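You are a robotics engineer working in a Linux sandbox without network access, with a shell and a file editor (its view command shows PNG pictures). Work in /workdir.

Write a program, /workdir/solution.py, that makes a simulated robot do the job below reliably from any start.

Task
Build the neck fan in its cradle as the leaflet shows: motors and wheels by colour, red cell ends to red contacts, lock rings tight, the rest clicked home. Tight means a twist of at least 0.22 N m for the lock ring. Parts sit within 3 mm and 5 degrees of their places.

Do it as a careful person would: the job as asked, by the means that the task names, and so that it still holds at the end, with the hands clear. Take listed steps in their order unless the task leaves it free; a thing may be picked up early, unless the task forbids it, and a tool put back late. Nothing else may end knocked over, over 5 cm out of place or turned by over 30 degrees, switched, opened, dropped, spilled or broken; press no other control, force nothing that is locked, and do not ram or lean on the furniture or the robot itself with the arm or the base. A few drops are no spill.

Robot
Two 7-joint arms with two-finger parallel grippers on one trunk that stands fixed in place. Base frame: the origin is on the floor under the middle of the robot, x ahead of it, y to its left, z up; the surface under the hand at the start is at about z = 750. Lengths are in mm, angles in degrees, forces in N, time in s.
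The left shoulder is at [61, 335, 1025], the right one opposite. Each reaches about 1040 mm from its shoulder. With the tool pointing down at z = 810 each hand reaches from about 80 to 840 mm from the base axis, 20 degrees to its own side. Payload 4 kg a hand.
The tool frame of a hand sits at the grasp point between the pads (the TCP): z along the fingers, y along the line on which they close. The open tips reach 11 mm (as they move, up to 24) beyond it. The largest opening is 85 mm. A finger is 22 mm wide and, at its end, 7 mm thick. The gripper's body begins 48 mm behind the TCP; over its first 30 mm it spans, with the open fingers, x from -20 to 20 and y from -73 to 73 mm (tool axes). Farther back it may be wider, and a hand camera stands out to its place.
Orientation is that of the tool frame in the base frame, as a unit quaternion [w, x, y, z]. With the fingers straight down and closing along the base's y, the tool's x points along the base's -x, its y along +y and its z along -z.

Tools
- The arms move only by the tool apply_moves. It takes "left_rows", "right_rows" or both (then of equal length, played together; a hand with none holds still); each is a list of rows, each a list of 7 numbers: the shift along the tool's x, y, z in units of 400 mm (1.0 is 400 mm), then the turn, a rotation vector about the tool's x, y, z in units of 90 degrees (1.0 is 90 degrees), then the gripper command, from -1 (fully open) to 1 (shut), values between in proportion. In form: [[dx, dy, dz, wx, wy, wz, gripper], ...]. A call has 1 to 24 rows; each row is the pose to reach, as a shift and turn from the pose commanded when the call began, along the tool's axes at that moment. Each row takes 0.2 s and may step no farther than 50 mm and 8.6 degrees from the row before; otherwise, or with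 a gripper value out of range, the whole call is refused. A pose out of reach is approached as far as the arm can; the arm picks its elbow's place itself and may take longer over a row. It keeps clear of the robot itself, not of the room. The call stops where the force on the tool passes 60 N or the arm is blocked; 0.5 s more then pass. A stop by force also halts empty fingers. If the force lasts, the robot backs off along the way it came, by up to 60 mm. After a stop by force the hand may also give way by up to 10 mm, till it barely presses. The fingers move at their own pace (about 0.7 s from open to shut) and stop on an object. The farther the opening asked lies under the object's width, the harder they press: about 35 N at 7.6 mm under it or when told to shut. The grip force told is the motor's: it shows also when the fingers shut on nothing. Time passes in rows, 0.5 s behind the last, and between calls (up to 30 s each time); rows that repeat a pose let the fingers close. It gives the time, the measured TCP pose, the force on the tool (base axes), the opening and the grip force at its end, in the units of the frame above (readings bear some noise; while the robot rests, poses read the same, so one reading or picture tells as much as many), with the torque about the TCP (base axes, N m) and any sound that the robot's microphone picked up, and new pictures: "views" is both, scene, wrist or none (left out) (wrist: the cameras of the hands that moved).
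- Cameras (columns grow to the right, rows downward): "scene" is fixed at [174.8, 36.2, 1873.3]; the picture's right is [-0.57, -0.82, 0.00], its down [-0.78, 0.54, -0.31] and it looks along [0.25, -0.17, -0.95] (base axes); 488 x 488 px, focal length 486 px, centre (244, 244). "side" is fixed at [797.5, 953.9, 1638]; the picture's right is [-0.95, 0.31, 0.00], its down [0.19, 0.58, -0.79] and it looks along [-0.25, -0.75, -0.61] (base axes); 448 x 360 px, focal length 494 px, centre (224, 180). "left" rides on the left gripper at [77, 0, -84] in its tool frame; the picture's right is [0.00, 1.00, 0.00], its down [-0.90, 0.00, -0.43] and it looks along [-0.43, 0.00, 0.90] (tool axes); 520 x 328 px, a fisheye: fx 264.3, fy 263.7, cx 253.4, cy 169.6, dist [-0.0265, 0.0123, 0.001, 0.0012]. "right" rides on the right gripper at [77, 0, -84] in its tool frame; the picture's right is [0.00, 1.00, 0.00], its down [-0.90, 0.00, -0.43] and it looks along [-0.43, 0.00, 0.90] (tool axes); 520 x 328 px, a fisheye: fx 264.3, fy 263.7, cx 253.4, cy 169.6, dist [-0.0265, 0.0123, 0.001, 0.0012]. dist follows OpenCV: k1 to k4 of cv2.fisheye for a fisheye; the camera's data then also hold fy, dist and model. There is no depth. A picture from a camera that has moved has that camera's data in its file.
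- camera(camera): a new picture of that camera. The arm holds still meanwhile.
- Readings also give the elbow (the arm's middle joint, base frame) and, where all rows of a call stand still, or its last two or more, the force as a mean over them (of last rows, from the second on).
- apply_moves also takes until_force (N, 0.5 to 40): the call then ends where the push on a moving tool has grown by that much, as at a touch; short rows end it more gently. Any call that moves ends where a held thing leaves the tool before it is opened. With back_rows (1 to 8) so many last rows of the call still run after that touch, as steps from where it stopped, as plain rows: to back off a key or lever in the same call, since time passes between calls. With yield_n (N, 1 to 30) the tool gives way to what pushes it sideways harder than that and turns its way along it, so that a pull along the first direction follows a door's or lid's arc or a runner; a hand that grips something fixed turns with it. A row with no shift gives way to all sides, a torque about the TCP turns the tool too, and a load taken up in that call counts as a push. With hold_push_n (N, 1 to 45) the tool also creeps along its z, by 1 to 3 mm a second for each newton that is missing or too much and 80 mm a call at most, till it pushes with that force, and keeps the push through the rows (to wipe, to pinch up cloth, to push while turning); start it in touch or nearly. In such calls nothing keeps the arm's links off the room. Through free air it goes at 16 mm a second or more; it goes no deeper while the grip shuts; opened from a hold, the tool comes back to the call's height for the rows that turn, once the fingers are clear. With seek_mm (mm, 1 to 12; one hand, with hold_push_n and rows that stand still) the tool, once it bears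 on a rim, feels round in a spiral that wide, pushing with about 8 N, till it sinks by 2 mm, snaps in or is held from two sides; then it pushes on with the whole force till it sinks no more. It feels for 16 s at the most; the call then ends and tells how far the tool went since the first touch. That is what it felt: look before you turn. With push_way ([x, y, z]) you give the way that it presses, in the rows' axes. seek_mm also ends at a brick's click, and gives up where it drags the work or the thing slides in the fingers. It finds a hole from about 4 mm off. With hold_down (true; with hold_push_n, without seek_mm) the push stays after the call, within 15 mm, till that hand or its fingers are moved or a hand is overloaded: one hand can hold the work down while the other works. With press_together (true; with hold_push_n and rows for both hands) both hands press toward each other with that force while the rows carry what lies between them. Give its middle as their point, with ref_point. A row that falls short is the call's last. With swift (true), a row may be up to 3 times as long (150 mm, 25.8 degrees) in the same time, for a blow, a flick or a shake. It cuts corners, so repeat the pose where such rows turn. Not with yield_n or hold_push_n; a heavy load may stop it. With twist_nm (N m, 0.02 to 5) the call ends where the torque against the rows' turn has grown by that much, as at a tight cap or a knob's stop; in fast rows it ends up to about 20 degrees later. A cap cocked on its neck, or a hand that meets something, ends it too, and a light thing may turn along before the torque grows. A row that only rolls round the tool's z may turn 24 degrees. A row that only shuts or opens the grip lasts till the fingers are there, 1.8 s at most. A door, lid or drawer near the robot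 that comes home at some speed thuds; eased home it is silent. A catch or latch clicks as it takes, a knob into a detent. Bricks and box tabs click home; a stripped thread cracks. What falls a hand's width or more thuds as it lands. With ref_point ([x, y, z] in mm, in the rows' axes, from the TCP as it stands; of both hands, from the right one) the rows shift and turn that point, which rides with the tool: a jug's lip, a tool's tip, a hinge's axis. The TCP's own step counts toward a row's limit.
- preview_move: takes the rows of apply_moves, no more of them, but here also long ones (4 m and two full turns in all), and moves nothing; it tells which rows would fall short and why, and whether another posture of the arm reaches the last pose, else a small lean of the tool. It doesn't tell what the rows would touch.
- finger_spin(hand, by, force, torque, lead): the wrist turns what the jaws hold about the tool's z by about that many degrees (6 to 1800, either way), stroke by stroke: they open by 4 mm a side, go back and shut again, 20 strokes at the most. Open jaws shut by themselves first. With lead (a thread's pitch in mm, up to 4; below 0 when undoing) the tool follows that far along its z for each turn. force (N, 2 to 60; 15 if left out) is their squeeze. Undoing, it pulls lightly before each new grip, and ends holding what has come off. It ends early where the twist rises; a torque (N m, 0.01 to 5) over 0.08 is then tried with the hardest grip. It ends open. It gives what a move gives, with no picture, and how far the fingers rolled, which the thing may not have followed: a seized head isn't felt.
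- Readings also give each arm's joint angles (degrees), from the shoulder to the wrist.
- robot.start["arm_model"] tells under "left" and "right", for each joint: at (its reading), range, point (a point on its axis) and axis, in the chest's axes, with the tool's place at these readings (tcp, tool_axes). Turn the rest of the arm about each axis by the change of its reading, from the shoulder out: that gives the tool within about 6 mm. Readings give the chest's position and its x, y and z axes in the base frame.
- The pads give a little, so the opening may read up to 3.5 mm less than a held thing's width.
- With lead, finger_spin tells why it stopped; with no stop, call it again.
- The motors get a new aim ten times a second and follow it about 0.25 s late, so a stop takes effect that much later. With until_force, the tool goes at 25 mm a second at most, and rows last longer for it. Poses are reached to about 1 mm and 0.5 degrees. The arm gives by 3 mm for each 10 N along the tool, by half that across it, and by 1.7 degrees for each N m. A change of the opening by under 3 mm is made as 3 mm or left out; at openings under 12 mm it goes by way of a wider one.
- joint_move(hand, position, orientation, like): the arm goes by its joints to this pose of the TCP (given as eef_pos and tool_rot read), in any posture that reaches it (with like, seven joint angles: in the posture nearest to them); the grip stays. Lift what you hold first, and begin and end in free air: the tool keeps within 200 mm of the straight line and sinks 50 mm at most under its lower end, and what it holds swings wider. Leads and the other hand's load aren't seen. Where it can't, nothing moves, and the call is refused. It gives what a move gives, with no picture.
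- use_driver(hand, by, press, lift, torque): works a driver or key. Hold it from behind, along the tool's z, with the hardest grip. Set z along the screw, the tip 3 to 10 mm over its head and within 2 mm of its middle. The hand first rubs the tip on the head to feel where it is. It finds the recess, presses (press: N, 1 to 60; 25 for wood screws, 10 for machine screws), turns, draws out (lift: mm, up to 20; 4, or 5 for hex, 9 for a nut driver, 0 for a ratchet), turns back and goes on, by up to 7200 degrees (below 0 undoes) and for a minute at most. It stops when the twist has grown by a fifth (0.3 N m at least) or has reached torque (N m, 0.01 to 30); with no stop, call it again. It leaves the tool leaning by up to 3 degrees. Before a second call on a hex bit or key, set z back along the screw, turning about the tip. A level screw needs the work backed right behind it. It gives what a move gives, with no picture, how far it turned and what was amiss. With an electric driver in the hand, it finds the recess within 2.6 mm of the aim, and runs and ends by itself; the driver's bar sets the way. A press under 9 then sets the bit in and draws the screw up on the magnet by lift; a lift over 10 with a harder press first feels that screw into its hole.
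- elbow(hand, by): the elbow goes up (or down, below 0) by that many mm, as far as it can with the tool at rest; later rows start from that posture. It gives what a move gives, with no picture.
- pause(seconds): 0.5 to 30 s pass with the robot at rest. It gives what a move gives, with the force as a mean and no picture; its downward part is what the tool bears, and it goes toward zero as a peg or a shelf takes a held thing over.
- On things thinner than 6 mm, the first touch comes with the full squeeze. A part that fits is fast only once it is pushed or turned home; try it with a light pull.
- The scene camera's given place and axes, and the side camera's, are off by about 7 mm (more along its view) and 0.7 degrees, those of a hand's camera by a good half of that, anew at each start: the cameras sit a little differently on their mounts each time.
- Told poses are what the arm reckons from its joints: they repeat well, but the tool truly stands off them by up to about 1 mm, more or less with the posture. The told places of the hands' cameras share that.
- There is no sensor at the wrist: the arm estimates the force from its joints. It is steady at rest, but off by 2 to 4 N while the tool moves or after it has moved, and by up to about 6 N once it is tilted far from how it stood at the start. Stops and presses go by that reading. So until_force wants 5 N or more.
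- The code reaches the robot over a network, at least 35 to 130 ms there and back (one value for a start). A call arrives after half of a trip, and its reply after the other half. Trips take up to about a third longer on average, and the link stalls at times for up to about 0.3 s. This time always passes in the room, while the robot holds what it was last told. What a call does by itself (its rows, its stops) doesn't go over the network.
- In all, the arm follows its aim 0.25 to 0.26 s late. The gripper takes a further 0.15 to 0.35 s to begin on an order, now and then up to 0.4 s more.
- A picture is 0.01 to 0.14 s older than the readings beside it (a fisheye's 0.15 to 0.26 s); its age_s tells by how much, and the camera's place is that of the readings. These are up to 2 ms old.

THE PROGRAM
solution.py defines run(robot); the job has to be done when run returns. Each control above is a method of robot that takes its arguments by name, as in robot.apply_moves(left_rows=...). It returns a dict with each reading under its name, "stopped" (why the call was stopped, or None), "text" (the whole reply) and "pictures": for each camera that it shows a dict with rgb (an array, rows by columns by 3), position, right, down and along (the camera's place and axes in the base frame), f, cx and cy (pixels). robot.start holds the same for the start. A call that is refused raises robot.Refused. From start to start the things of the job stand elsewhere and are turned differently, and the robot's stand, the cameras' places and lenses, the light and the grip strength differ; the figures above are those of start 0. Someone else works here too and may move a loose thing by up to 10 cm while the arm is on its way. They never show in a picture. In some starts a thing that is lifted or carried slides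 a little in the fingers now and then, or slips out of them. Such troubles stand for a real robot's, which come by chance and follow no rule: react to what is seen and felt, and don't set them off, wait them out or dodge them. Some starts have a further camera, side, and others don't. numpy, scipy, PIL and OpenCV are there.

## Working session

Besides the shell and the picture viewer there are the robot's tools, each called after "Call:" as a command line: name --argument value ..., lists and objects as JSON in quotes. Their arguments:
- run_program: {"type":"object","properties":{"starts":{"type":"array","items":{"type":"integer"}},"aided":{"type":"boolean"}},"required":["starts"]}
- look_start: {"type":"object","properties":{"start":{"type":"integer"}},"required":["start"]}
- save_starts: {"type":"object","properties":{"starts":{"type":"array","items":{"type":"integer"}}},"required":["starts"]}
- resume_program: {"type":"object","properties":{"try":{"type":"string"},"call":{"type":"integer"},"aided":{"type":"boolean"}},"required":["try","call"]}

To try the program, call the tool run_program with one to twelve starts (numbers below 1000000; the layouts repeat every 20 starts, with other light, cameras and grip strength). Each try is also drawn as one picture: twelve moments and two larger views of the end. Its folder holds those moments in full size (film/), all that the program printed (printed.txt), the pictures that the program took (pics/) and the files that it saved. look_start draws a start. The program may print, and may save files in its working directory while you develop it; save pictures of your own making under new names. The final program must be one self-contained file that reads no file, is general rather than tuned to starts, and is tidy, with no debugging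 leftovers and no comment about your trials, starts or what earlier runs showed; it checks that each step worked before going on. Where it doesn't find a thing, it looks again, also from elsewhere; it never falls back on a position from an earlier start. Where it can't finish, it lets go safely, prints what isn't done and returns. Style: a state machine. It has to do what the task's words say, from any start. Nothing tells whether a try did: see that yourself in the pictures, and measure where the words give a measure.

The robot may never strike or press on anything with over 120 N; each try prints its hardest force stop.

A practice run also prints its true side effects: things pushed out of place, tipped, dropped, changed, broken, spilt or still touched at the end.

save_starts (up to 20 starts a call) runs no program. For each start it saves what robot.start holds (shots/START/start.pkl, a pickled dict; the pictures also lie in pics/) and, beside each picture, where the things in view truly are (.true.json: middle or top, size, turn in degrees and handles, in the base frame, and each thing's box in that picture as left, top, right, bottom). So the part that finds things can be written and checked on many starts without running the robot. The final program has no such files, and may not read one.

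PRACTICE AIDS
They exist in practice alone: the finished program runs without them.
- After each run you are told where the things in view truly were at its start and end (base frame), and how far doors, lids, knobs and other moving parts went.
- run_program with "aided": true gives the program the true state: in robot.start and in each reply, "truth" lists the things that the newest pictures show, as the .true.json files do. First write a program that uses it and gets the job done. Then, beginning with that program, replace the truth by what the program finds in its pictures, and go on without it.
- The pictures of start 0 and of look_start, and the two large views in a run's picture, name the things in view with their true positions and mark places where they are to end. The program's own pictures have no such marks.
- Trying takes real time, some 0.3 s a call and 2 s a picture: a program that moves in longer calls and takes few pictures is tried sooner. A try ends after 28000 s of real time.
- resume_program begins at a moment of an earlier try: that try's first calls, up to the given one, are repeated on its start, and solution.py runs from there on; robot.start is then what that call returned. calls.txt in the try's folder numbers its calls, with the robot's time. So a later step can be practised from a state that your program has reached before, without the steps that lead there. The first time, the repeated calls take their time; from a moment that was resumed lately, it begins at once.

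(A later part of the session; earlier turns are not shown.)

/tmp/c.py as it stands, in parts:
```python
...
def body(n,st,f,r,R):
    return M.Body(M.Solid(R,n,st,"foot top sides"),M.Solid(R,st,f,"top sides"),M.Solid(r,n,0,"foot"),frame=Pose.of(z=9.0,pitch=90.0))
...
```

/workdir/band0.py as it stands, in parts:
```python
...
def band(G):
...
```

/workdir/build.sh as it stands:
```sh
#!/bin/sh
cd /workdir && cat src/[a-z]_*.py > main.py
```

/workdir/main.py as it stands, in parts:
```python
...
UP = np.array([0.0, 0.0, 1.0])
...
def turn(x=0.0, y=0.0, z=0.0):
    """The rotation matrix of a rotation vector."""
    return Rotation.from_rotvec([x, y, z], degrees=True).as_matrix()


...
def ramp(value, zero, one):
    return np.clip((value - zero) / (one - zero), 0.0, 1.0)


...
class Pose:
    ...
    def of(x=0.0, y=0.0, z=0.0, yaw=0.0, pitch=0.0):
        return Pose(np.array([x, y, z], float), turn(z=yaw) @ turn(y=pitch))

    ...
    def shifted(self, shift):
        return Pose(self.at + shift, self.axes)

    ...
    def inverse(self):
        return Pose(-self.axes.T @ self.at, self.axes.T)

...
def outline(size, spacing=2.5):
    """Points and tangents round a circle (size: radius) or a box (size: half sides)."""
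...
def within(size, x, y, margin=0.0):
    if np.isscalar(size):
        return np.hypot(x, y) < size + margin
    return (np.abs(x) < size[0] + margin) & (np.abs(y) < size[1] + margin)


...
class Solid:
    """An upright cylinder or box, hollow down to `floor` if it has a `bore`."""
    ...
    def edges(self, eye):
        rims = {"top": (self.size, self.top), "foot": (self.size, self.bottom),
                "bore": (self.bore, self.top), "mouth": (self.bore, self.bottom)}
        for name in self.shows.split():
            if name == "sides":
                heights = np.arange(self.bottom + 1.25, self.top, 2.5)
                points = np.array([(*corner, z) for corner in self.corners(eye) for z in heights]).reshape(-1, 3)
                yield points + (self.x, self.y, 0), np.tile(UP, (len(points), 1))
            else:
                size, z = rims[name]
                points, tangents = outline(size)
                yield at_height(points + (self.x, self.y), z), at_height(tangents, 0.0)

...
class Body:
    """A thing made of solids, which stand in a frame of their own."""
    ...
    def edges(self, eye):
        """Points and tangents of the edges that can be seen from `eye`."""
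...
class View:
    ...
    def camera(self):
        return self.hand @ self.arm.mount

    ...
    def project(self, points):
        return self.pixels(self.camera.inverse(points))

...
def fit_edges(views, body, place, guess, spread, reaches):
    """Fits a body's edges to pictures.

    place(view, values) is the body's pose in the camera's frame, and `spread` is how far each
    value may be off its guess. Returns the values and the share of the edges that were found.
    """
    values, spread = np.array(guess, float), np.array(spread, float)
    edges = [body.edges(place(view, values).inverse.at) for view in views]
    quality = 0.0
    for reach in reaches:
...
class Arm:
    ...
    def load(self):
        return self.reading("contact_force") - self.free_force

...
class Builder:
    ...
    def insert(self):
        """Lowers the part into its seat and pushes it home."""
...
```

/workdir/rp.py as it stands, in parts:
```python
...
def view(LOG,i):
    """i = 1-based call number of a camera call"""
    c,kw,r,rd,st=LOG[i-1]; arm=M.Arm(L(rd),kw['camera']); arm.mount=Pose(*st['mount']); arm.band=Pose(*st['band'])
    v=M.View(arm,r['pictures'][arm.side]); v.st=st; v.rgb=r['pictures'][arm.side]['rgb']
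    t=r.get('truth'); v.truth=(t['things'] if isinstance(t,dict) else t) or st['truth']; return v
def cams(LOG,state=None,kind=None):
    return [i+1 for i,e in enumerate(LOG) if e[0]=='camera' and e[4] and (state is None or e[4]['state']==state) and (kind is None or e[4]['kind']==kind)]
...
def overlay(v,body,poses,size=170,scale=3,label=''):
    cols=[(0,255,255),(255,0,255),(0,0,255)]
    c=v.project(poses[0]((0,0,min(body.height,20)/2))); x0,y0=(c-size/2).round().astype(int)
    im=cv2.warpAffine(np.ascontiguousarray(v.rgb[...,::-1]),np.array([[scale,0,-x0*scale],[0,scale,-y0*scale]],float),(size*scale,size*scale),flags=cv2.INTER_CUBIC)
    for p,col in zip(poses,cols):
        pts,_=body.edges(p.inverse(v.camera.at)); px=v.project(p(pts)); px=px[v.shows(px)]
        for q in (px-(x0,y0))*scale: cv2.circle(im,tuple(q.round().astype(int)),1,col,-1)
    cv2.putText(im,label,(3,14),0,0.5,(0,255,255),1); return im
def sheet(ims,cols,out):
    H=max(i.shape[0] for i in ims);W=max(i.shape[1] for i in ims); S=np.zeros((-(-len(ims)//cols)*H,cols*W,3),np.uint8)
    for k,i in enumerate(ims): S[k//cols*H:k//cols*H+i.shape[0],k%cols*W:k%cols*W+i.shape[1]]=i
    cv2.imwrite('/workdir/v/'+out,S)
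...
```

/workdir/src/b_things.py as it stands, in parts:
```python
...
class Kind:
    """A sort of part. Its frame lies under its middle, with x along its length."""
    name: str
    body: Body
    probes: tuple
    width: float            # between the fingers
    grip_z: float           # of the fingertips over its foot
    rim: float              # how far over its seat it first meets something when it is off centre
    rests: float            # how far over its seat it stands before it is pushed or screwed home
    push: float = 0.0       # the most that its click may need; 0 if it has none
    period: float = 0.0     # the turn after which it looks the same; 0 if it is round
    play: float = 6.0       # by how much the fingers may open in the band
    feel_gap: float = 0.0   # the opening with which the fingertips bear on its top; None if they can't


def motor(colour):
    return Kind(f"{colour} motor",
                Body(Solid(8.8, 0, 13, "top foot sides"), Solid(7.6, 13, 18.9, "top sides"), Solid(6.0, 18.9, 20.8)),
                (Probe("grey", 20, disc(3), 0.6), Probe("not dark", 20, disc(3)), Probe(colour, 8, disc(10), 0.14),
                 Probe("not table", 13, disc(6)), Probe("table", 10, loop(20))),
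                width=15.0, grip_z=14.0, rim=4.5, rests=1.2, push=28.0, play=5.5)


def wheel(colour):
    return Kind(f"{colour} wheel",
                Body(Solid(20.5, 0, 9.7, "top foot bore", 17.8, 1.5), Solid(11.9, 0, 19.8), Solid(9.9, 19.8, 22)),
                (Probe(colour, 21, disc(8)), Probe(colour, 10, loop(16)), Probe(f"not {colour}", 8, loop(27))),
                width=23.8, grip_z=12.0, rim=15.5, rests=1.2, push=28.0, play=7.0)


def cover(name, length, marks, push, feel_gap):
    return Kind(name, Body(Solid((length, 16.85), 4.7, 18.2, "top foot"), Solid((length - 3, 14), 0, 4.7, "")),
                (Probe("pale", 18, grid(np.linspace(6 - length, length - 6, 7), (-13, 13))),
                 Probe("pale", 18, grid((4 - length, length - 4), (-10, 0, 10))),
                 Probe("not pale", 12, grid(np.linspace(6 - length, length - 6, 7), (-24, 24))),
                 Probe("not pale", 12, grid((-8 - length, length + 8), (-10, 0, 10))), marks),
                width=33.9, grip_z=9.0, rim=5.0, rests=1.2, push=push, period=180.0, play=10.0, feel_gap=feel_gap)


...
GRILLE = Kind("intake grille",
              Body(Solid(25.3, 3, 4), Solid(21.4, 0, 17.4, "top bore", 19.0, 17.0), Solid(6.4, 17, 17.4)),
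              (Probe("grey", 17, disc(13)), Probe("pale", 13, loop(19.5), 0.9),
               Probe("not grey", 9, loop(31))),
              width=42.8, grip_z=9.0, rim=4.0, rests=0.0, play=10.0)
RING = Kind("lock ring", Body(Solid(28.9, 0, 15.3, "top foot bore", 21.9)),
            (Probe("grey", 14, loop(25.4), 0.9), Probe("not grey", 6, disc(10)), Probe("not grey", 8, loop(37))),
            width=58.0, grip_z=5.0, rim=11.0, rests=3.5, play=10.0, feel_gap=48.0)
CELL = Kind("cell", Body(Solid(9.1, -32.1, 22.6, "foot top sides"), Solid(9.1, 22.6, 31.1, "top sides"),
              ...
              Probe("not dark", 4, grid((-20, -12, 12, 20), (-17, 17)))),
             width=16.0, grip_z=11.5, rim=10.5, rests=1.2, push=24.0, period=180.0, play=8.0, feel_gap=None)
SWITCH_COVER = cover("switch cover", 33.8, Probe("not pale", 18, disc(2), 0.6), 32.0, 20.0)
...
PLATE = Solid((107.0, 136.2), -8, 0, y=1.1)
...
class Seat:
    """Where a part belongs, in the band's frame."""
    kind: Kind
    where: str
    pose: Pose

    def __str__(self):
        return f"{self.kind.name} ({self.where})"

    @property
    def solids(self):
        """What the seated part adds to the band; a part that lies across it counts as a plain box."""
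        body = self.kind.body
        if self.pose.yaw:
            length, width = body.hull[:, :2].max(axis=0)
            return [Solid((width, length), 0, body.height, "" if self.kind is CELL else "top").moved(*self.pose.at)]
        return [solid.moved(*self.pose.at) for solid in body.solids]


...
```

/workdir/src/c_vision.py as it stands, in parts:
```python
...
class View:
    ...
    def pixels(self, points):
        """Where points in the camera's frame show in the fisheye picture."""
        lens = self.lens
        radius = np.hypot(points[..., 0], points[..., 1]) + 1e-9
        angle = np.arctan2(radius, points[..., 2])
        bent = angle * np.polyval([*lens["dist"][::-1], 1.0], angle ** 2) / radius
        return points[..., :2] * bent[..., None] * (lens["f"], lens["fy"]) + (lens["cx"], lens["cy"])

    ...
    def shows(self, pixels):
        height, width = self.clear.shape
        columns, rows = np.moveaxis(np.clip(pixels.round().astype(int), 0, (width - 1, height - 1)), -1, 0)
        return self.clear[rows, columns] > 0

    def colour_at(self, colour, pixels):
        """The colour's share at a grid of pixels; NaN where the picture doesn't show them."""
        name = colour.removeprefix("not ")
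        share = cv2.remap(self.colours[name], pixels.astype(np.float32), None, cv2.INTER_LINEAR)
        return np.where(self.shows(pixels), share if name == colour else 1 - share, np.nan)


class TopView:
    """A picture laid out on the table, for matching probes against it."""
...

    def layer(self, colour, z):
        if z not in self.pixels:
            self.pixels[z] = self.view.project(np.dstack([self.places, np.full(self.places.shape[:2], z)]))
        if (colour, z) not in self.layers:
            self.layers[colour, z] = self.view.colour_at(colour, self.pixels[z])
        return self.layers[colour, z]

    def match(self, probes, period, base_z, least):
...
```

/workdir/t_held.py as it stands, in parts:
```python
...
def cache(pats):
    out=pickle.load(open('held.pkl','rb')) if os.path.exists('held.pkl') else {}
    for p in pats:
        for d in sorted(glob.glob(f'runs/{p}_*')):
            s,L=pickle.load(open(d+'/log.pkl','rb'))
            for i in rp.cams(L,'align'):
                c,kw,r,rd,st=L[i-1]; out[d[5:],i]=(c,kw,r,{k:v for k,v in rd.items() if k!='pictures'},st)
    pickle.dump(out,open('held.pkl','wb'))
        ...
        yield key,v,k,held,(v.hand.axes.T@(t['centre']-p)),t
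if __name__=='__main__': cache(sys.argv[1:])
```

Call:
run_program --starts '[26,32,37]' --aided true

```text
start 26: the program ran to its end; ended at 365 s after 217 calls; force stops 0; side effects: nf cover is still touched; picture: runs/027_start26/film.png
truly, at the start (base frame, mm): intake grille middle [511.0, -466.0, 759.0], turned 84.0 degrees; intake grille middle [332.0, 24.0, 759.0], turned 64.0 degrees; red motor middle [414.0, -213.0, 761.0], turned -175.0 degrees; blue motor middle [397.0, 185.0, 761.0], turned -144.0 degrees; red blower wheel middle [317.0, -248.0, 761.0], turned -109.0 degrees; blue blower wheel middle [463.0, 148.0, 761.0], turned 111.0 degrees; lock ring middle [689.0, -348.0, 758.0], turned -121.0 degrees; lock ring middle [551.0, 314.0, 758.0], turned 158.0 degrees; battery cell middle [703.0, -264.0, 762.0], turned 96.0 degrees; battery cell middle [627.0, 168.0, 759.0], turned -75.0 degrees; arm cover middle [494.0, -335.0, 759.0], turned -89.0 degrees; arm cover middle [646.0, 347.0, 759.0], turned 33.0 degrees; switch board middle [429.0, 370.0, 764.0], turned -88.0 degrees; switch cover middle [346.0, -381.0, 759.0], turned 60.0 degrees; cell rest middle [560.0, 115.0, 754.0], turned 0.0 degrees; neck band middle [550.0, -79.0, 772.0], turned 0.0 degrees
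truly, at the end (base frame, mm): intake grille middle [508.0, -478.0, 759.0], turned 80.0 degrees; intake grille middle [332.0, 24.0, 759.0], turned 64.0 degrees; red motor middle [448.0, -333.0, 759.0], turned 90.0 degrees; blue motor middle [515.0, -53.0, 771.0], turned 167.0 degrees; red blower wheel middle [423.0, -369.0, 765.0], turned 34.0 degrees; blue blower wheel middle [432.0, 148.0, 761.0], turned 147.0 degrees; lock ring middle [689.0, -348.0, 758.0], turned -121.0 degrees; lock ring middle [551.0, 314.0, 758.0], turned 158.0 degrees; battery cell middle [574.0, -273.0, 759.0], turned 118.0 degrees; battery cell middle [546.0, 166.0, 759.0], turned -87.0 degrees; arm cover middle [562.0, -408.0, 759.0], turned 34.0 degrees; arm cover middle [617.0, -114.0, 872.0], turned 65.0 degrees; switch board middle [429.0, 370.0, 764.0], turned -88.0 degrees; switch cover middle [346.0, -381.0, 759.0], turned 60.0 degrees; neck band middle [550.0, -79.0, 772.0], turned 0.0 degrees; cell rest middle [651.0, -268.0, 754.0], turned 6.0 degrees
cell 27 759 5 | red wheel 135 771 38 | arm cover 98 759 180 | blue motor 65 771 51 | blue wheel 32 761 0 | cell 54 759 3 | red motor 124 759 90 | n.py", line 614, in play
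    return self.link.call("apply_moves", **{f"{self.side}_rows": rows}, views="none", **options)
           ~~~~~~~~~~~~~~^^^^^^^^^^^^^^^^^^^^^^^^^^^^^^^^^^^^^^^^^^^^^^^^^^^^^^^^^^^^^^^^^^^^^^^
  File "/workdir/dev.py", line 47, in logged
    try: r=getattr(s.robot,control)(**kw)
           ~~~~~~~~~~~~~~~~~~~~~~~~^^^^^^
           ~~~~~~~~~~~~^^
Refused: row 1 steps farther than a row can; nothing moved

start 32: the program ran to its end; ended at 590 s after 365 calls; force stops 0; side effects: none; picture: runs/027_start32/film.png
truly, at the start (base frame, mm): intake grille middle [667.0, -244.0, 759.0], turned -118.0 degrees; intake grille middle [337.0, 34.0, 759.0], turned 12.0 degrees; red motor middle [308.0, -65.0, 761.0], turned 1.0 degrees; blue motor middle [478.0, 165.0, 761.0], turned -129.0 degrees; red blower wheel middle [412.0, -217.0, 761.0], turned -31.0 degrees; blue blower wheel middle [380.0, 175.0, 761.0], turned 119.0 degrees; lock ring middle [595.0, -335.0, 758.0], turned 14.0 degrees; lock ring middle [598.0, 344.0, 758.0], turned -112.0 degrees; battery cell middle [561.0, -238.0, 763.0], turned -114.0 degrees; battery cell middle [618.0, 197.0, 762.0], turned -83.0 degrees; arm cover middle [386.0, -141.0, 759.0], turned -71.0 degrees; arm cover middle [485.0, 455.0, 759.0], turned 122.0 degrees; switch board middle [419.0, 322.0, 764.0], turned 23.0 degrees; switch cover middle [364.0, -403.0, 759.0], turned -77.0 degrees; cell rest middle [561.0, -238.0, 754.0], turned -24.0 degrees; neck band middle [550.0, -29.0, 772.0], turned 0.0 degrees
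truly, at the end (base frame, mm): intake grille middle [723.0, -306.0, 759.0], turned -117.0 degrees; intake grille middle [365.0, 2.0, 759.0], turned -67.0 degrees; red motor middle [420.0, -39.0, 759.0], turned 124.0 degrees; blue motor middle [516.0, 183.0, 759.0], turned -73.0 degrees; red blower wheel middle [424.0, -239.0, 761.0], turned -118.0 degrees; blue blower wheel middle [426.0, 82.0, 761.0], turned 167.0 degrees; lock ring middle [580.0, -307.0, 768.0], turned 128.0 degrees; lock ring middle [597.0, 344.0, 779.0], turned -163.0 degrees; battery cell middle [555.0, -327.0, 759.0], turned -67.0 degrees; battery cell middle [563.0, -79.0, 767.0], turned -7.0 degrees; arm cover middle [681.0, 59.0, 763.0], turned -90.0 degrees; arm cover middle [543.0, 415.0, 759.0], turned 51.0 degrees; switch board middle [426.0, 262.0, 764.0], turned -81.0 degrees; switch cover middle [571.0, -220.0, 762.0], turned -153.0 degrees; neck band middle [550.0, -29.0, 772.0], turned 0.0 degrees; cell rest middle [562.0, -240.0, 754.0], turned -25.0 degrees
red wheel 25 761 0 | red motor 48 759 90 | arm cover 77 759 0 | cell 59 767 137 | lock ring 1 779 90 | cell 87 759 64 | blue motor 41 759 90 | switch cove 112 762 5 | blue wheel 103 761 180 | lock ring 47 768 159 | arm cover 66 763 6 | intake gril 34 759 0 | switch boar 59 764 0 |

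start 37: the program ran to its end; ended at 620 s after 377 calls; force stops 0; side effects: none; picture: runs/027_start37/film.png
truly, at the start (base frame, mm): intake grille middle [678.0, -309.0, 759.0], turned 164.0 degrees; intake grille middle [507.0, 369.0, 759.0], turned -156.0 degrees; red motor middle [320.0, -197.0, 761.0], turned -101.0 degrees; blue motor middle [530.0, 197.0, 761.0], turned 154.0 degrees; red blower wheel middle [485.0, -321.0, 761.0], turned -14.0 degrees; blue blower wheel middle [371.0, 107.0, 761.0], turned -36.0 degrees; lock ring middle [627.0, -457.0, 758.0], turned 0.0 degrees; lock ring middle [540.0, 276.0, 758.0], turned -160.0 degrees; battery cell middle [565.0, -320.0, 759.0], turned -127.0 degrees; battery cell middle [550.0, 98.0, 759.0], turned -96.0 degrees; arm cover middle [291.0, -382.0, 759.0], turned 23.0 degrees; arm cover middle [648.0, 108.0, 759.0], turned 4.0 degrees; switch board middle [459.0, 170.0, 764.0], turned 37.0 degrees; switch cover middle [439.0, -491.0, 759.0], turned -11.0 degrees; cell rest middle [560.0, -265.0, 754.0], turned 0.0 degrees; neck band middle [550.0, -79.0, 772.0], turned 0.0 degrees
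truly, at the end (base frame, mm): intake grille middle [582.0, -236.0, 764.0], turned -26.0 degrees; intake grille middle [546.0, -46.0, 767.0], turned 42.0 degrees; red motor middle [369.0, -206.0, 759.0], turned -118.0 degrees; blue motor middle [543.0, -3.0, 767.0], turned 168.0 degrees; red blower wheel middle [519.0, -410.0, 761.0], turned -63.0 degrees; blue blower wheel middle [374.0, 88.0, 761.0], turned -28.0 degrees; lock ring middle [564.0, -459.0, 758.0], turned 72.0 degrees; lock ring middle [538.0, 210.0, 758.0], turned 109.0 degrees; battery cell middle [724.0, -361.0, 759.0], turned 22.0 degrees; battery cell middle [442.0, 120.0, 759.0], turned -41.0 degrees; arm cover middle [345.0, -442.0, 759.0], turned 147.0 degrees; arm cover middle [524.0, -234.0, 771.0], turned 114.0 degrees; switch board middle [386.0, 181.0, 764.0], turned -5.0 degrees; switch cover middle [381.0, -499.0, 759.0], turned -5.0 degrees; neck band middle [550.0, -79.0, 772.0], turned 0.0 degrees; cell rest middle [560.0, -265.0, 754.0], turned 0.0 degrees
intake gril 78 763 167 | lock ring 42 758 180 | arm cover 69 759 180 | blue motor 136 767 90 | red wheel 94 761 0 | switch cove 59 759 0 | lock ring 66 758 0 | intake gril 99 767 180 | cell 109 759 54 | switch boar 74 764 0 | blue wheel 19 761 0 | arm cover 137 771 158 | red motor 13 759 90 | cell 164 759 109 |
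```

```bash
cd /workdir; cat > t_ident.py <<'E'
"""close views of dropped parts; cache in ident.pkl"""
import sys,glob,pickle,os,numpy as np,cv2,rp,main as M
from main import Pose
def cache(pats):
    out=pickle.load(open('ident.pkl','rb')) if os.path.exists('ident.pkl') else {}
    for p in pats:
        for d in sorted(glob.glob(f'runs/{p}_*')):
            if not os.path.exists(d+'/samples.pkl'): continue
            s,L=pickle.load(open(d+'/log.pkl','rb')); S,n0,n1=pickle.load(open(d+'/samples.pkl','rb'))
            for j,x in enumerate(S):
                x['log']=[(c,kw,r,{k:v for k,v in rd.items() if k!='pictures'},st) for c,kw,r,rd,st in (L[i-1] for i in x['calls'])]; out[d[5:],j]=x
    pickle.dump(out,open('ident.pkl','wb'))
def samples(kind=None,only=None):
    for n,(key,x) in enumerate(pickle.load(open('ident.pkl','rb')).items()):
        if (kind and kind not in x['kind']) or (only and n not in only): continue
        yield n,rp.K[x['kind']],[rp.view(x['log'],i+1) for i in range(len(x['log']))],x['point'],x['true']
def crop(v,p,half=60,sc=1.5,label=''):
    c=v.project(np.array(p,float)); x0,y0=(c-half).round().astype(int); n=int(2*half*sc)
    im=cv2.warpAffine(np.ascontiguousarray(v.rgb[...,::-1]),np.array([[sc,0,-x0*sc],[0,sc,-y0*sc]],float),(n,n),flags=cv2.INTER_CUBIC); cv2.putText(im,label,(2,12),0,.4,(0,255,255),1); return im
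if __name__=='__main__':
    cache(sys.argv[1:]); rp.sheet([crop(V[2],t['centre'],55,1.4,f"{n} t{t['tilt']} z{t['centre'][2]:.0f}") for n,k,V,p,t in samples()],8,'a.png')
E
python t_ident.py 026 027
```

```text
(no output)
```

View /workdir/v/a.png

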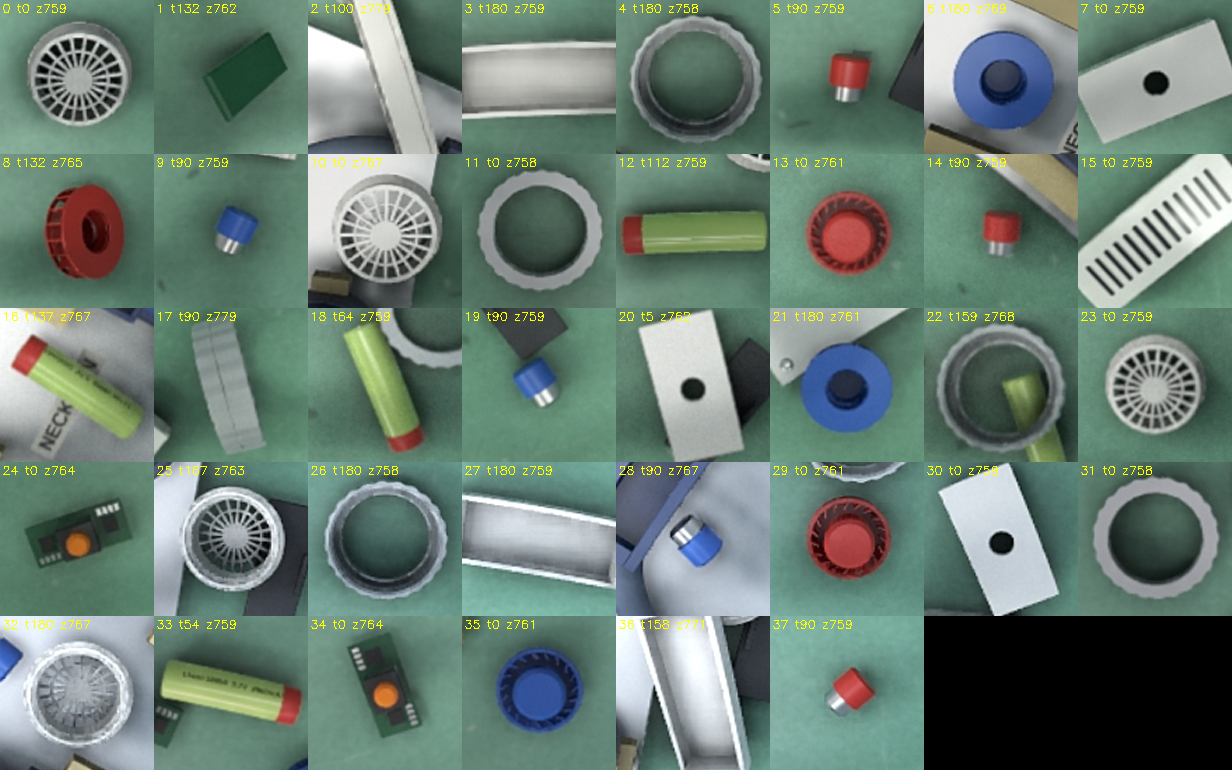

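```bash
cd /workdir; mkdir -p bak; cp -r src bak/src_ctx3; python - <<'E'
import re
def sub(f,a,b,n=1):
    s=open(f).read(); assert s.count(a)>=1,(f,a); open(f,'w').write(s.replace(a,b) if n==0 else s.replace(a,b,n))
A,B='src/a_geometry.py','src/b_things.py'
sub(A,'''        rims = {"top": (self.size, self.top), "foot": (self.size, self.bottom),
                "bore": (self.bore, self.top), "mouth": (self.bore, self.bottom)}
''','''        rims = {"top": (self.size, self.top), "foot": (self.size, self.bottom), "bore": (self.bore, self.top)}
''')
sub(A,'''    @property
    def pitch(self):
        return -math.degrees(math.asin(self.axes[2, 0]))
''','''    @property
    def pitch(self):
        return -math.degrees(math.asin(np.clip(self.axes[2, 0], -1, 1)))

    @property
    def tilt(self):
        return math.degrees(math.acos(np.clip(self.axes[2, 2], -1, 1)))
''')
sub(B,'''    feel_gap: float = 0.0   # the opening with which the fingertips bear on its top; None if they can't
''','''    feel_gap: float = 0.0   # the opening with which the fingertips bear on its top; None if they can't
    lies: tuple = ()        # roll and pitch of the ways in which it can come to lie, other than upright
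''')
sub(B,'rests=1.2, push=28.0, play=5.5)','rests=1.2, push=28.0, play=5.5, lies=((0, 90), (0, 180)))')
sub(B,'''Body(Solid(20.5, 0, 9.7, "top foot bore", 17.8, 1.5), Solid(11.9, 0, 19.8), Solid(9.9, 19.8, 22)),''',
'''Body(Solid(20.5, 0, 9.7, "top foot bore", 17.8, 1.5), Solid(11.9, 0, 19.8), Solid(9.9, 19.8, 22),
                     Solid(9.2, 0, 1, "foot")),''')
sub(B,'rests=1.2, push=28.0, play=7.0)','rests=1.2, push=28.0, play=7.0,\n                lies=((0, 90), (0, 132), (0, 180)))')
sub(B,'''Body(Solid((length, 16.85), 4.7, 18.2, "top foot"), Solid((length - 3, 14), 0, 4.7, "")),''',
'''Body(Solid((length, 16.85), 4.7, 18.2, "top foot"), Solid((length - 2.4, 14.4), 4.7, 6, "foot"),
                           *(Solid((1, 12), 0, 4.7, "", x=side * (length - 4)) for side in (-1, 1))),''')
sub(B,'play=10.0, feel_gap=feel_gap)','play=10.0,\n                feel_gap=feel_gap, lies=((0, 180), (90, 0)))')
sub(B,'''Body(Solid(25.3, 3, 4), Solid(21.4, 0, 17.4, "top bore", 19.0, 17.0), Solid(6.4, 17, 17.4)),''',
'''Body(Solid(25.3, 3, 4), Solid(21.4, 0, 17.4, "top foot bore", 19.0, 17.0), Solid(6.4, 17, 17.4),
                   Solid(19.0, 0, 1, "foot")),''')
sub(B,'rests=0.0, play=10.0)','rests=0.0, play=10.0, lies=((0, 106), (0, 180)))')
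sub(B,'''RING = Kind("lock ring", Body(Solid(28.9, 0, 15.3, "top foot bore", 21.9)),''',
'''RING = Kind("lock ring",
            Body(Solid(28.9, 0, 15.3, "top foot", 26.0), Solid(26.0, 0, 1, "foot", 26.0), Solid(27, 13, 15.3, "bore", 21.9)),''')
sub(B,'play=10.0, feel_gap=48.0)','play=10.0, feel_gap=48.0, lies=((0, 90), (0, 180)))')
sub(B,'play=8.0, feel_gap=None)','play=8.0, feel_gap=None,\n             lies=((0, 132), (110, 0)))')
open('src/c_vision.py','a').write('''def fit_lie(kind, views, points, floors):
    """The pose of a part that may lie any way up near one of the points, and the quality of the fit."""
    middle = Pose.of(z=kind.body.height / 2)

    def fit(guess, reaches):
        def pose(values):
            return Pose(values[:3], turn(*values[3:]) @ guess.axes) @ middle.inverse

        values, quality = fit_edges(views, kind.body, lambda view, values: view.camera.inverse @ pose(values),
                                    [*(guess @ middle).at, 0, 0, 0], (5, 5, 2, 5, 5, 8), reaches)
        return pose(values), quality

    guesses = []
    for roll, pitch in ((0, 0), *kind.lies):
        turns = (kind.period or 1.0) if (roll + pitch) % 180 == 0 else 360.0
        for yaw, point, floor in itertools.product(np.arange(0, turns, 20.0), points, floors):
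            lie = Pose(np.zeros(3), turn(z=yaw) @ turn(roll, pitch)) @ middle.inverse
            hull = lie(kind.body.hull)
            centre = (hull.min(axis=0) + hull.max(axis=0)) / 2
            guesses.append(lie.shifted((point[0] - centre[0], point[1] - centre[1], floor - hull[:, 2].min())))
    rough = sorted((fit(guess, (14, 9, 6, 3)) for guess in guesses), key=lambda fit: -fit[1])
    return max((fit(fit(pose, (6, 4, 3))[0], (3, 2, 2)) for pose, _ in rough[:10]), key=lambda fit: fit[1])


''')
E
./build.sh; cat > /tmp/t3.py <<'E'
import sys,time; sys.path.insert(0,'/workdir')
import numpy as np,t_ident,rp,main as M
from main import Pose
only=[int(a) for a in sys.argv[1:]]; ims=[]; bad=0
for n,k,V,p,t in t_ident.samples(only=only):
    t0=time.time(); on=M.within(M.PLATE.size,*V[0].arm.band.inverse((*p,0))[:2],20)
    pose,q=M.fit_lie(k,V,[p],[750,758,772] if on else [750]); h=pose(k.body.hull); c=pose((0,0,k.body.height/2)); e=c-t['centre']
    ok=np.abs(e).max()<2.5 and (k is M.CELL or abs(pose.tilt-t['tilt'])<10); bad+=not ok
    print(n,k.name[:9],t['tilt'],'->',round(pose.tilt),e.round(1),'q%.2f'%q,'%.0fs'%(time.time()-t0),'' if ok else 'BAD',end=' | ' if n%2==0 else '\n')
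    if not ok or only: ims.append(rp.overlay(V[2],k.body,[pose],130,2,str(n)))
if ims: rp.sheet(ims,4,'a.png')
print(bad)
E
python /tmp/t3.py
```

```text
0 intake gr 0 -> 171 [ 1.  -1.9 -2.4] q0.58 1s BAD | 1 switch bo 132 -> 132 [-0.6 -0.4 -0.4] q0.74 1s 
2 arm cover 100 -> 100 [-0.4 -0.7 -0.8] q0.79 3s  | 3 arm cover 180 -> 171 [-1.5 -1.1 -3.3] q0.88 1s BAD
4 lock ring 180 -> 180 [-0.3 -0.7 -0.3] q0.72 1s  | 5 red motor 90 -> 87 [-0.3 -0.7  0.3] q0.63 0s 
6 blue whee 180 -> 179 [ 0.2 -0.5 -0.2] q0.92 3s  | 7 switch co 0 -> 0 [-0.8  0.   0.6] q0.99 1s 
8 red wheel 132 -> 143 [-1.7  0.9 -5.1] q0.55 1s BAD | 9 blue moto 90 -> 89 [-0.6 -0.6 -0.8] q0.60 0s 
10 intake gr 0 -> 176 [-0.7 -1.1 -2.9] q0.55 2s BAD | 11 lock ring 0 -> 1 [ 0.6 -0.4 -0.4] q0.89 1s 
12 cell 112 -> 3 [0.1 0.3 0.3] q0.88 1s  | 13 red wheel 0 -> 1 [-0.8 -0.6  0.2] q0.79 1s 
14 red motor 90 -> 87 [-0.5 -0.9 -0.6] q0.59 1s  | 15 arm cover 0 -> 0 [ 0.6 -0.  -0.1] q0.97 1s 
16 cell 137 -> 2 [-0.4 -0.3 -0.3] q0.69 1s  | 17 lock ring 90 -> 89 [0.4 0.4 0.3] q0.65 1s 
18 cell 64 -> 1 [-0.8 -0.6  0.8] q0.82 0s  | 19 blue moto 90 -> 87 [ 0.5  0.  -0.1] q0.56 0s 
20 switch co 5 -> 6 [-0.3 -0.8  0.4] q0.89 1s  | 21 blue whee 180 -> 179 [ 1.  -0.  -0.1] q0.91 2s 
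22 lock ring 159 -> 8 [-1.2  0.6 -6.5] q0.51 1s BAD | 23 intake gr 0 -> 0 [-0.7 -0.1  0.2] q0.85 1s 
24 switch bo 0 -> 1 [ 0.4 -0.4 -0.8] q0.89 1s  | 25 intake gr 167 -> 24 [ 1.9  1.  -2.3] q0.57 2s BAD
26 lock ring 180 -> 179 [ 0.2  0.  -0.7] q0.77 1s  | 27 arm cover 180 -> 180 [-0.  -0.4 -0.5] q0.87 1s 
28 blue moto 90 -> 93 [ 0.5 -0.5 -1.3] q0.80 1s  | 29 red wheel 0 -> 1 [ 0.1 -0.7 -0.1] q0.86 1s 
30 switch co 0 -> 0 [ 0.1 -0.3  0.2] q0.98 1s  | 31 lock ring 0 -> 1 [ 0.7 -0.3 -0.7] q0.86 1s 
32 intake gr 180 -> 176 [-0.3 -0.4 -2.1] q0.73 2s  | 33 cell 54 -> 4 [ 0.7 -0.6  0.8] q0.83 1s 
34 switch bo 0 -> 0 [ 1.  -0.4 -0.9] q0.87 2s  | 35 blue whee 0 -> 1 [ 0.7 -0.8 -0.2] q0.78 1s 
36 arm cover 158 -> 22 [ 1.8 -1.7 -4.9] q0.93 4s BAD | 37 red motor 90 -> 87 [-0.2 -0.3 -0.7] q0.65 1s 
7
```

```bash
cd /workdir; python - <<'E'
s=open('src/c_vision.py').read(); s=s[:s.index('def fit_lie')]
s+='''def fit_lie(kind, views, point, floors):
    """The pose of a part that may lie any way up near a point, and the quality of the fit."""
    body, middle = kind.body, Pose.of(z=kind.body.height / 2)

    def fit(guess, slack, reaches):
        def pose(values):
            return Pose(values[:3], turn(*values[3:]) @ guess.axes) @ middle.inverse

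        values, quality = fit_edges(views, body, lambda view, values: view.camera.inverse @ pose(values),
                                    [*(guess @ middle).at, 0, 0, 0], (5, 5, slack, 2 * slack, 2 * slack, 8), reaches)
        return pose(values), quality

    def merit(fit):
        """Counts the edges that are found against those that are missing."""
        pose, quality = fit
        count = sum(view.shows(view.project(pose(body.edges(pose.inverse(view.camera.at))[0]))).sum() for view in views)
        sunk = max(min(floors) - 1 - pose(body.hull)[:, 2].min(), 0)
        return (quality - 0.4 - 0.1 * sunk) * math.sqrt(count)

    guesses = []
    for roll, pitch in ((0, 0), *kind.lies):
        turns = (kind.period or 1.0) if (roll + pitch) % 180 == 0 else 360.0
        shifts = np.vstack([(0, 0), outline(7.0, 7.0)[0]] + ([outline(14.0, 7.0)[0]] if turns == 1 else []))
        for yaw, shift, floor in itertools.product(np.arange(0, turns, 20.0), shifts, floors):
            lie = Pose(np.zeros(3), turn(z=yaw) @ turn(roll, pitch))
            hull = lie(body.hull)
            centre = (hull.min(axis=0) + hull.max(axis=0)) / 2
            guesses.append(lie.shifted(np.append(point[:2] + shift - centre[:2], floor - hull[:, 2].min())))
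    fits = [fit(guess, slack, (12, 7, 4, 3)) for guess, slack in zip(guesses, itertools.cycle((0.1, 2.0)))]
    for _ in range(3):
        best = [pose for pose, _ in sorted(fits, key=merit, reverse=True)[:8]]
        twins = [(best[0] @ middle @ Pose(z * UP, turn(x=180)) @ middle.inverse) for z in (-4, -2, 0, 2, 4)]
        fits = [fit(pose, 2.0, (5, 3, 2, 2)) for pose in best + twins]
    return max(fits, key=merit)


'''
open('src/c_vision.py','w').write(s)
E
./build.sh; sed -i 's/M.fit_lie(k,V,\[p\]/M.fit_lie(k,V,p/' /tmp/t3.py; python /tmp/t3.py
```

```text
0 intake gr 0 -> 0 [ 0.1 -0.5 -0.3] q0.84 6s  | 1 switch bo 132 -> 132 [-0.6 -0.4 -0.4] q0.74 7s 
2 arm cover 100 -> 100 [-0.4 -0.7 -0.8] q0.79 22s  | 3 arm cover 180 -> 180 [-0.4 -0.3  0.4] q0.86 9s 
4 lock ring 180 -> 180 [-0.3 -0.6 -0.3] q0.72 7s  | 5 red motor 90 -> 86 [-0.4 -0.5  0.3] q0.63 3s 
6 blue whee 180 -> 179 [ 0.2 -0.5 -0.2] q0.92 23s  | 7 switch co 0 -> 0 [-0.8  0.   0.6] q0.99 8s 
8 red wheel 132 -> 131 [-0.5  0.  -0.1] q0.82 9s  | 9 blue moto 90 -> 89 [-0.6 -0.6 -0.8] q0.59 3s 
10 intake gr 0 -> 1 [ 0. -0. -0.] q0.80 13s  | 11 lock ring 0 -> 1 [ 0.6 -0.4 -0.4] q0.89 5s 
12 cell 112 -> 3 [0.1 0.3 0.2] q0.88 3s  | 13 red wheel 0 -> 1 [-0.8 -0.6  0.3] q0.79 6s 
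14 red motor 90 -> 87 [-0.5 -0.9 -0.6] q0.59 7s  | 15 arm cover 0 -> 1 [ 0.5 -0.1 -0.1] q0.95 6s 
16 cell 137 -> 180 [-0.4 -0.3 -0.5] q0.69 7s  | 17 lock ring 90 -> 89 [0.4 0.4 0.3] q0.65 5s 
18 cell 64 -> 180 [-0.8 -0.6  0.7] q0.82 3s  | 19 blue moto 90 -> 87 [ 0.5  0.  -0.1] q0.57 3s 
20 switch co 5 -> 6 [-0.3 -0.8  0.4] q0.89 7s  | 21 blue whee 180 -> 179 [ 1.  -0.  -0.1] q0.90 22s 
22 lock ring 159 -> 160 [-1.2  0.2 -0.6] q0.75 7s  | 23 intake gr 0 -> 0 [-0.7 -0.1  0.2] q0.84 6s 
24 switch bo 0 -> 1 [ 0.4 -0.4 -0.8] q0.89 7s  | 25 intake gr 167 -> 168 [ 0.1 -0.3 -1.3] q0.78 17s 
26 lock ring 180 -> 179 [ 0.2  0.  -0.7] q0.77 7s  | 27 arm cover 180 -> 180 [-0.  -0.4 -0.5] q0.87 9s 
28 blue moto 90 -> 93 [ 0.5 -0.5 -1.1] q0.80 9s  | 29 red wheel 0 -> 1 [ 0.1 -0.7 -0.1] q0.86 8s 
30 switch co 0 -> 0 [ 0.1 -0.3  0.2] q0.98 7s  | 31 lock ring 0 -> 1 [ 0.7 -0.3 -0.7] q0.86 6s 
32 intake gr 180 -> 176 [-0.3 -0.5 -2.2] q0.72 15s  | 33 cell 54 -> 3 [ 0.6 -0.6  0.4] q0.85 3s 
34 switch bo 0 -> 0 [ 1.  -0.4 -0.9] q0.87 6s  | 35 blue whee 0 -> 1 [ 0.7 -0.8 -0.2] q0.78 7s 
36 arm cover 158 -> 158 [ 0.6 -0.5 -0.8] q0.91 17s  | 37 red motor 90 -> 87 [-0.2 -0.3 -0.7] q0.65 3s 
0
```

```bash
cd /workdir; python - <<'E'
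def sub(f,a,b,n=1):
    s=open(f).read(); assert s.count(a)>=1,(f,a); open(f,'w').write(s.replace(a,b,n))
C='src/c_vision.py'
sub(C,'for z in (-4, -2, 0, 2, 4)]\n        fits = [fit(pose, 2.0, (5, 3, 2, 2)) for pose in best + twins]','for z in (-4, -2, 0, 2, 4) if kind.lies]\n        fits = [fit(pose, 2.0, (5, 3, 2, 2)) for pose in best + twins]')
sub(C,'''    def layer(self, colour, z):
        if z not in self.pixels:
            self.pixels[z] = self.view.project(np.dstack([self.places, np.full(self.places.shape[:2], z)]))
        if (colour, z) not in self.layers:
            self.layers[colour, z] = self.view.colour_at(colour, self.pixels[z])
        return self.layers[colour, z]
''','''    def pixels_at(self, z):
        if z not in self.pixels:
            self.pixels[z] = self.view.project(np.dstack([self.places, np.full(self.places.shape[:2], z)]))
        return self.pixels[z]

    def layer(self, colour, z):
        if (colour, z) not in self.layers:
            self.layers[colour, z] = self.view.colour_at(colour, self.pixels_at(z))
        return self.layers[colour, z]

    def news(self, earlier, z):
        """1 where a thing shows that didn't in an earlier picture from the same place; NaN where either is blind."""
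        now, then = (cv2.remap(top.view.image, top.pixels_at(z).astype(np.float32), None, cv2.INTER_LINEAR)
                     for top in (self, earlier))
        then *= np.median(now / (then + 0.01), axis=(0, 1))
        kernel = np.ones((3, 3), np.uint8)
        change = np.maximum(now - cv2.dilate(then, kernel), cv2.erode(then, kernel) - now).max(axis=2)
        return ramp(change, 0.015, 0.05) * self.layer("not table", z) + 0 * earlier.layer("table", z)
''')
E
./build.sh; cat > /tmp/t4.py <<'E'
import sys,pickle,warnings; sys.path.insert(0,'/workdir'); warnings.simplefilter('ignore')
import numpy as np,rp,cv2,main as M
ims=[]
for d in ('026_start23','027_start32','027_start37'):
    s,L=pickle.load(open(f'/workdir/runs/{d}/log.pkl','rb')); S,n0,n1=pickle.load(open(f'/workdir/runs/{d}/samples.pkl','rb'))
    cs=rp.cams(L); A=[i for i in cs if i<=n0]; A=A[:6]+A[11:17]; B=[i for i in cs if i>n1]; maps=[]
    for a,b in zip(A,B):
        va,vb=rp.view(L,a),rp.view(L,b); va.arm.mount=vb.arm.mount
        ta,tb=(M.TopView(v,M.WORK_AREA) for v in (va,vb)); m=tb.news(ta,762.); m[np.linalg.norm(tb.places-vb.camera.at[:2],axis=2)>330]=np.nan; maps.append(m)
    m=np.nanmean(maps,axis=0); im=np.dstack([np.nan_to_num(m)*255]*3).astype(np.uint8); im[np.isnan(m)]=(80,0,0); im=np.ascontiguousarray(im)
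    for x in S: c=x['true']['centre']; cv2.circle(im,(int((c[1]+700)/2),int((c[0]-170)/2)),2,(0,0,255),-1)
    ims.append(im[::-1,::-1])
rp.sheet(ims,2,'a.png')
E
python /tmp/t4.py
```

```text
(no output)
```

View /workdir/v/a.png

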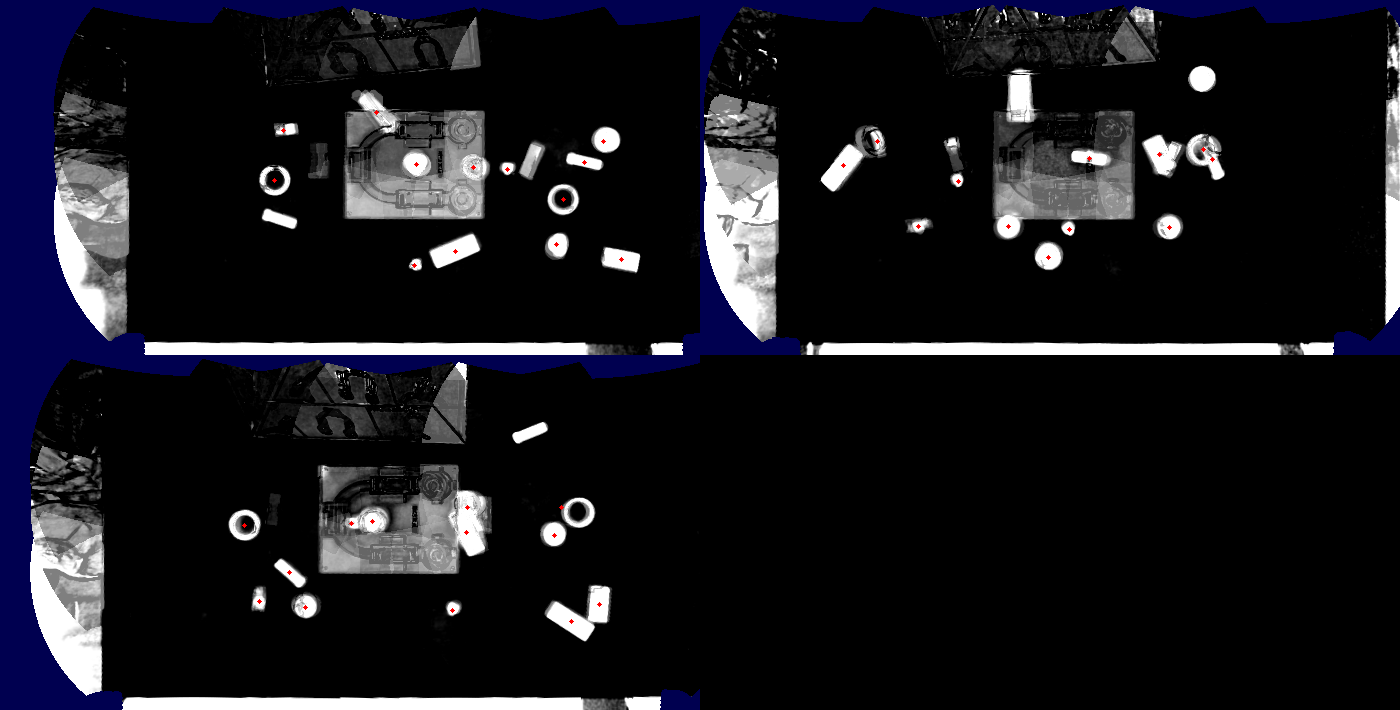

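```bash
cd /workdir; python - <<'E'
def sub(f,a,b,n=1):
    s=open(f).read(); assert s.count(a)>=1,(f,a); open(f,'w').write(s.replace(a,b,n))
C='src/c_vision.py'
sub(C,'''        then *= np.median(now / (then + 0.01), axis=(0, 1))
''','''        both = np.isfinite(self.layer("table", z) + earlier.layer("table", z))
        then *= np.median(now[both] / (then[both] + 1e-3), axis=0)
''')
sub(C,'''return ramp(change, 0.015, 0.05) * self.layer("not table", z) + 0 * earlier.layer("table", z)''','''return np.where(both, ramp(change, 0.015, 0.05) * self.layer("not table", z), np.nan)''')
E
./build.sh; python /tmp/t4.py
```

```text
(no output)
```

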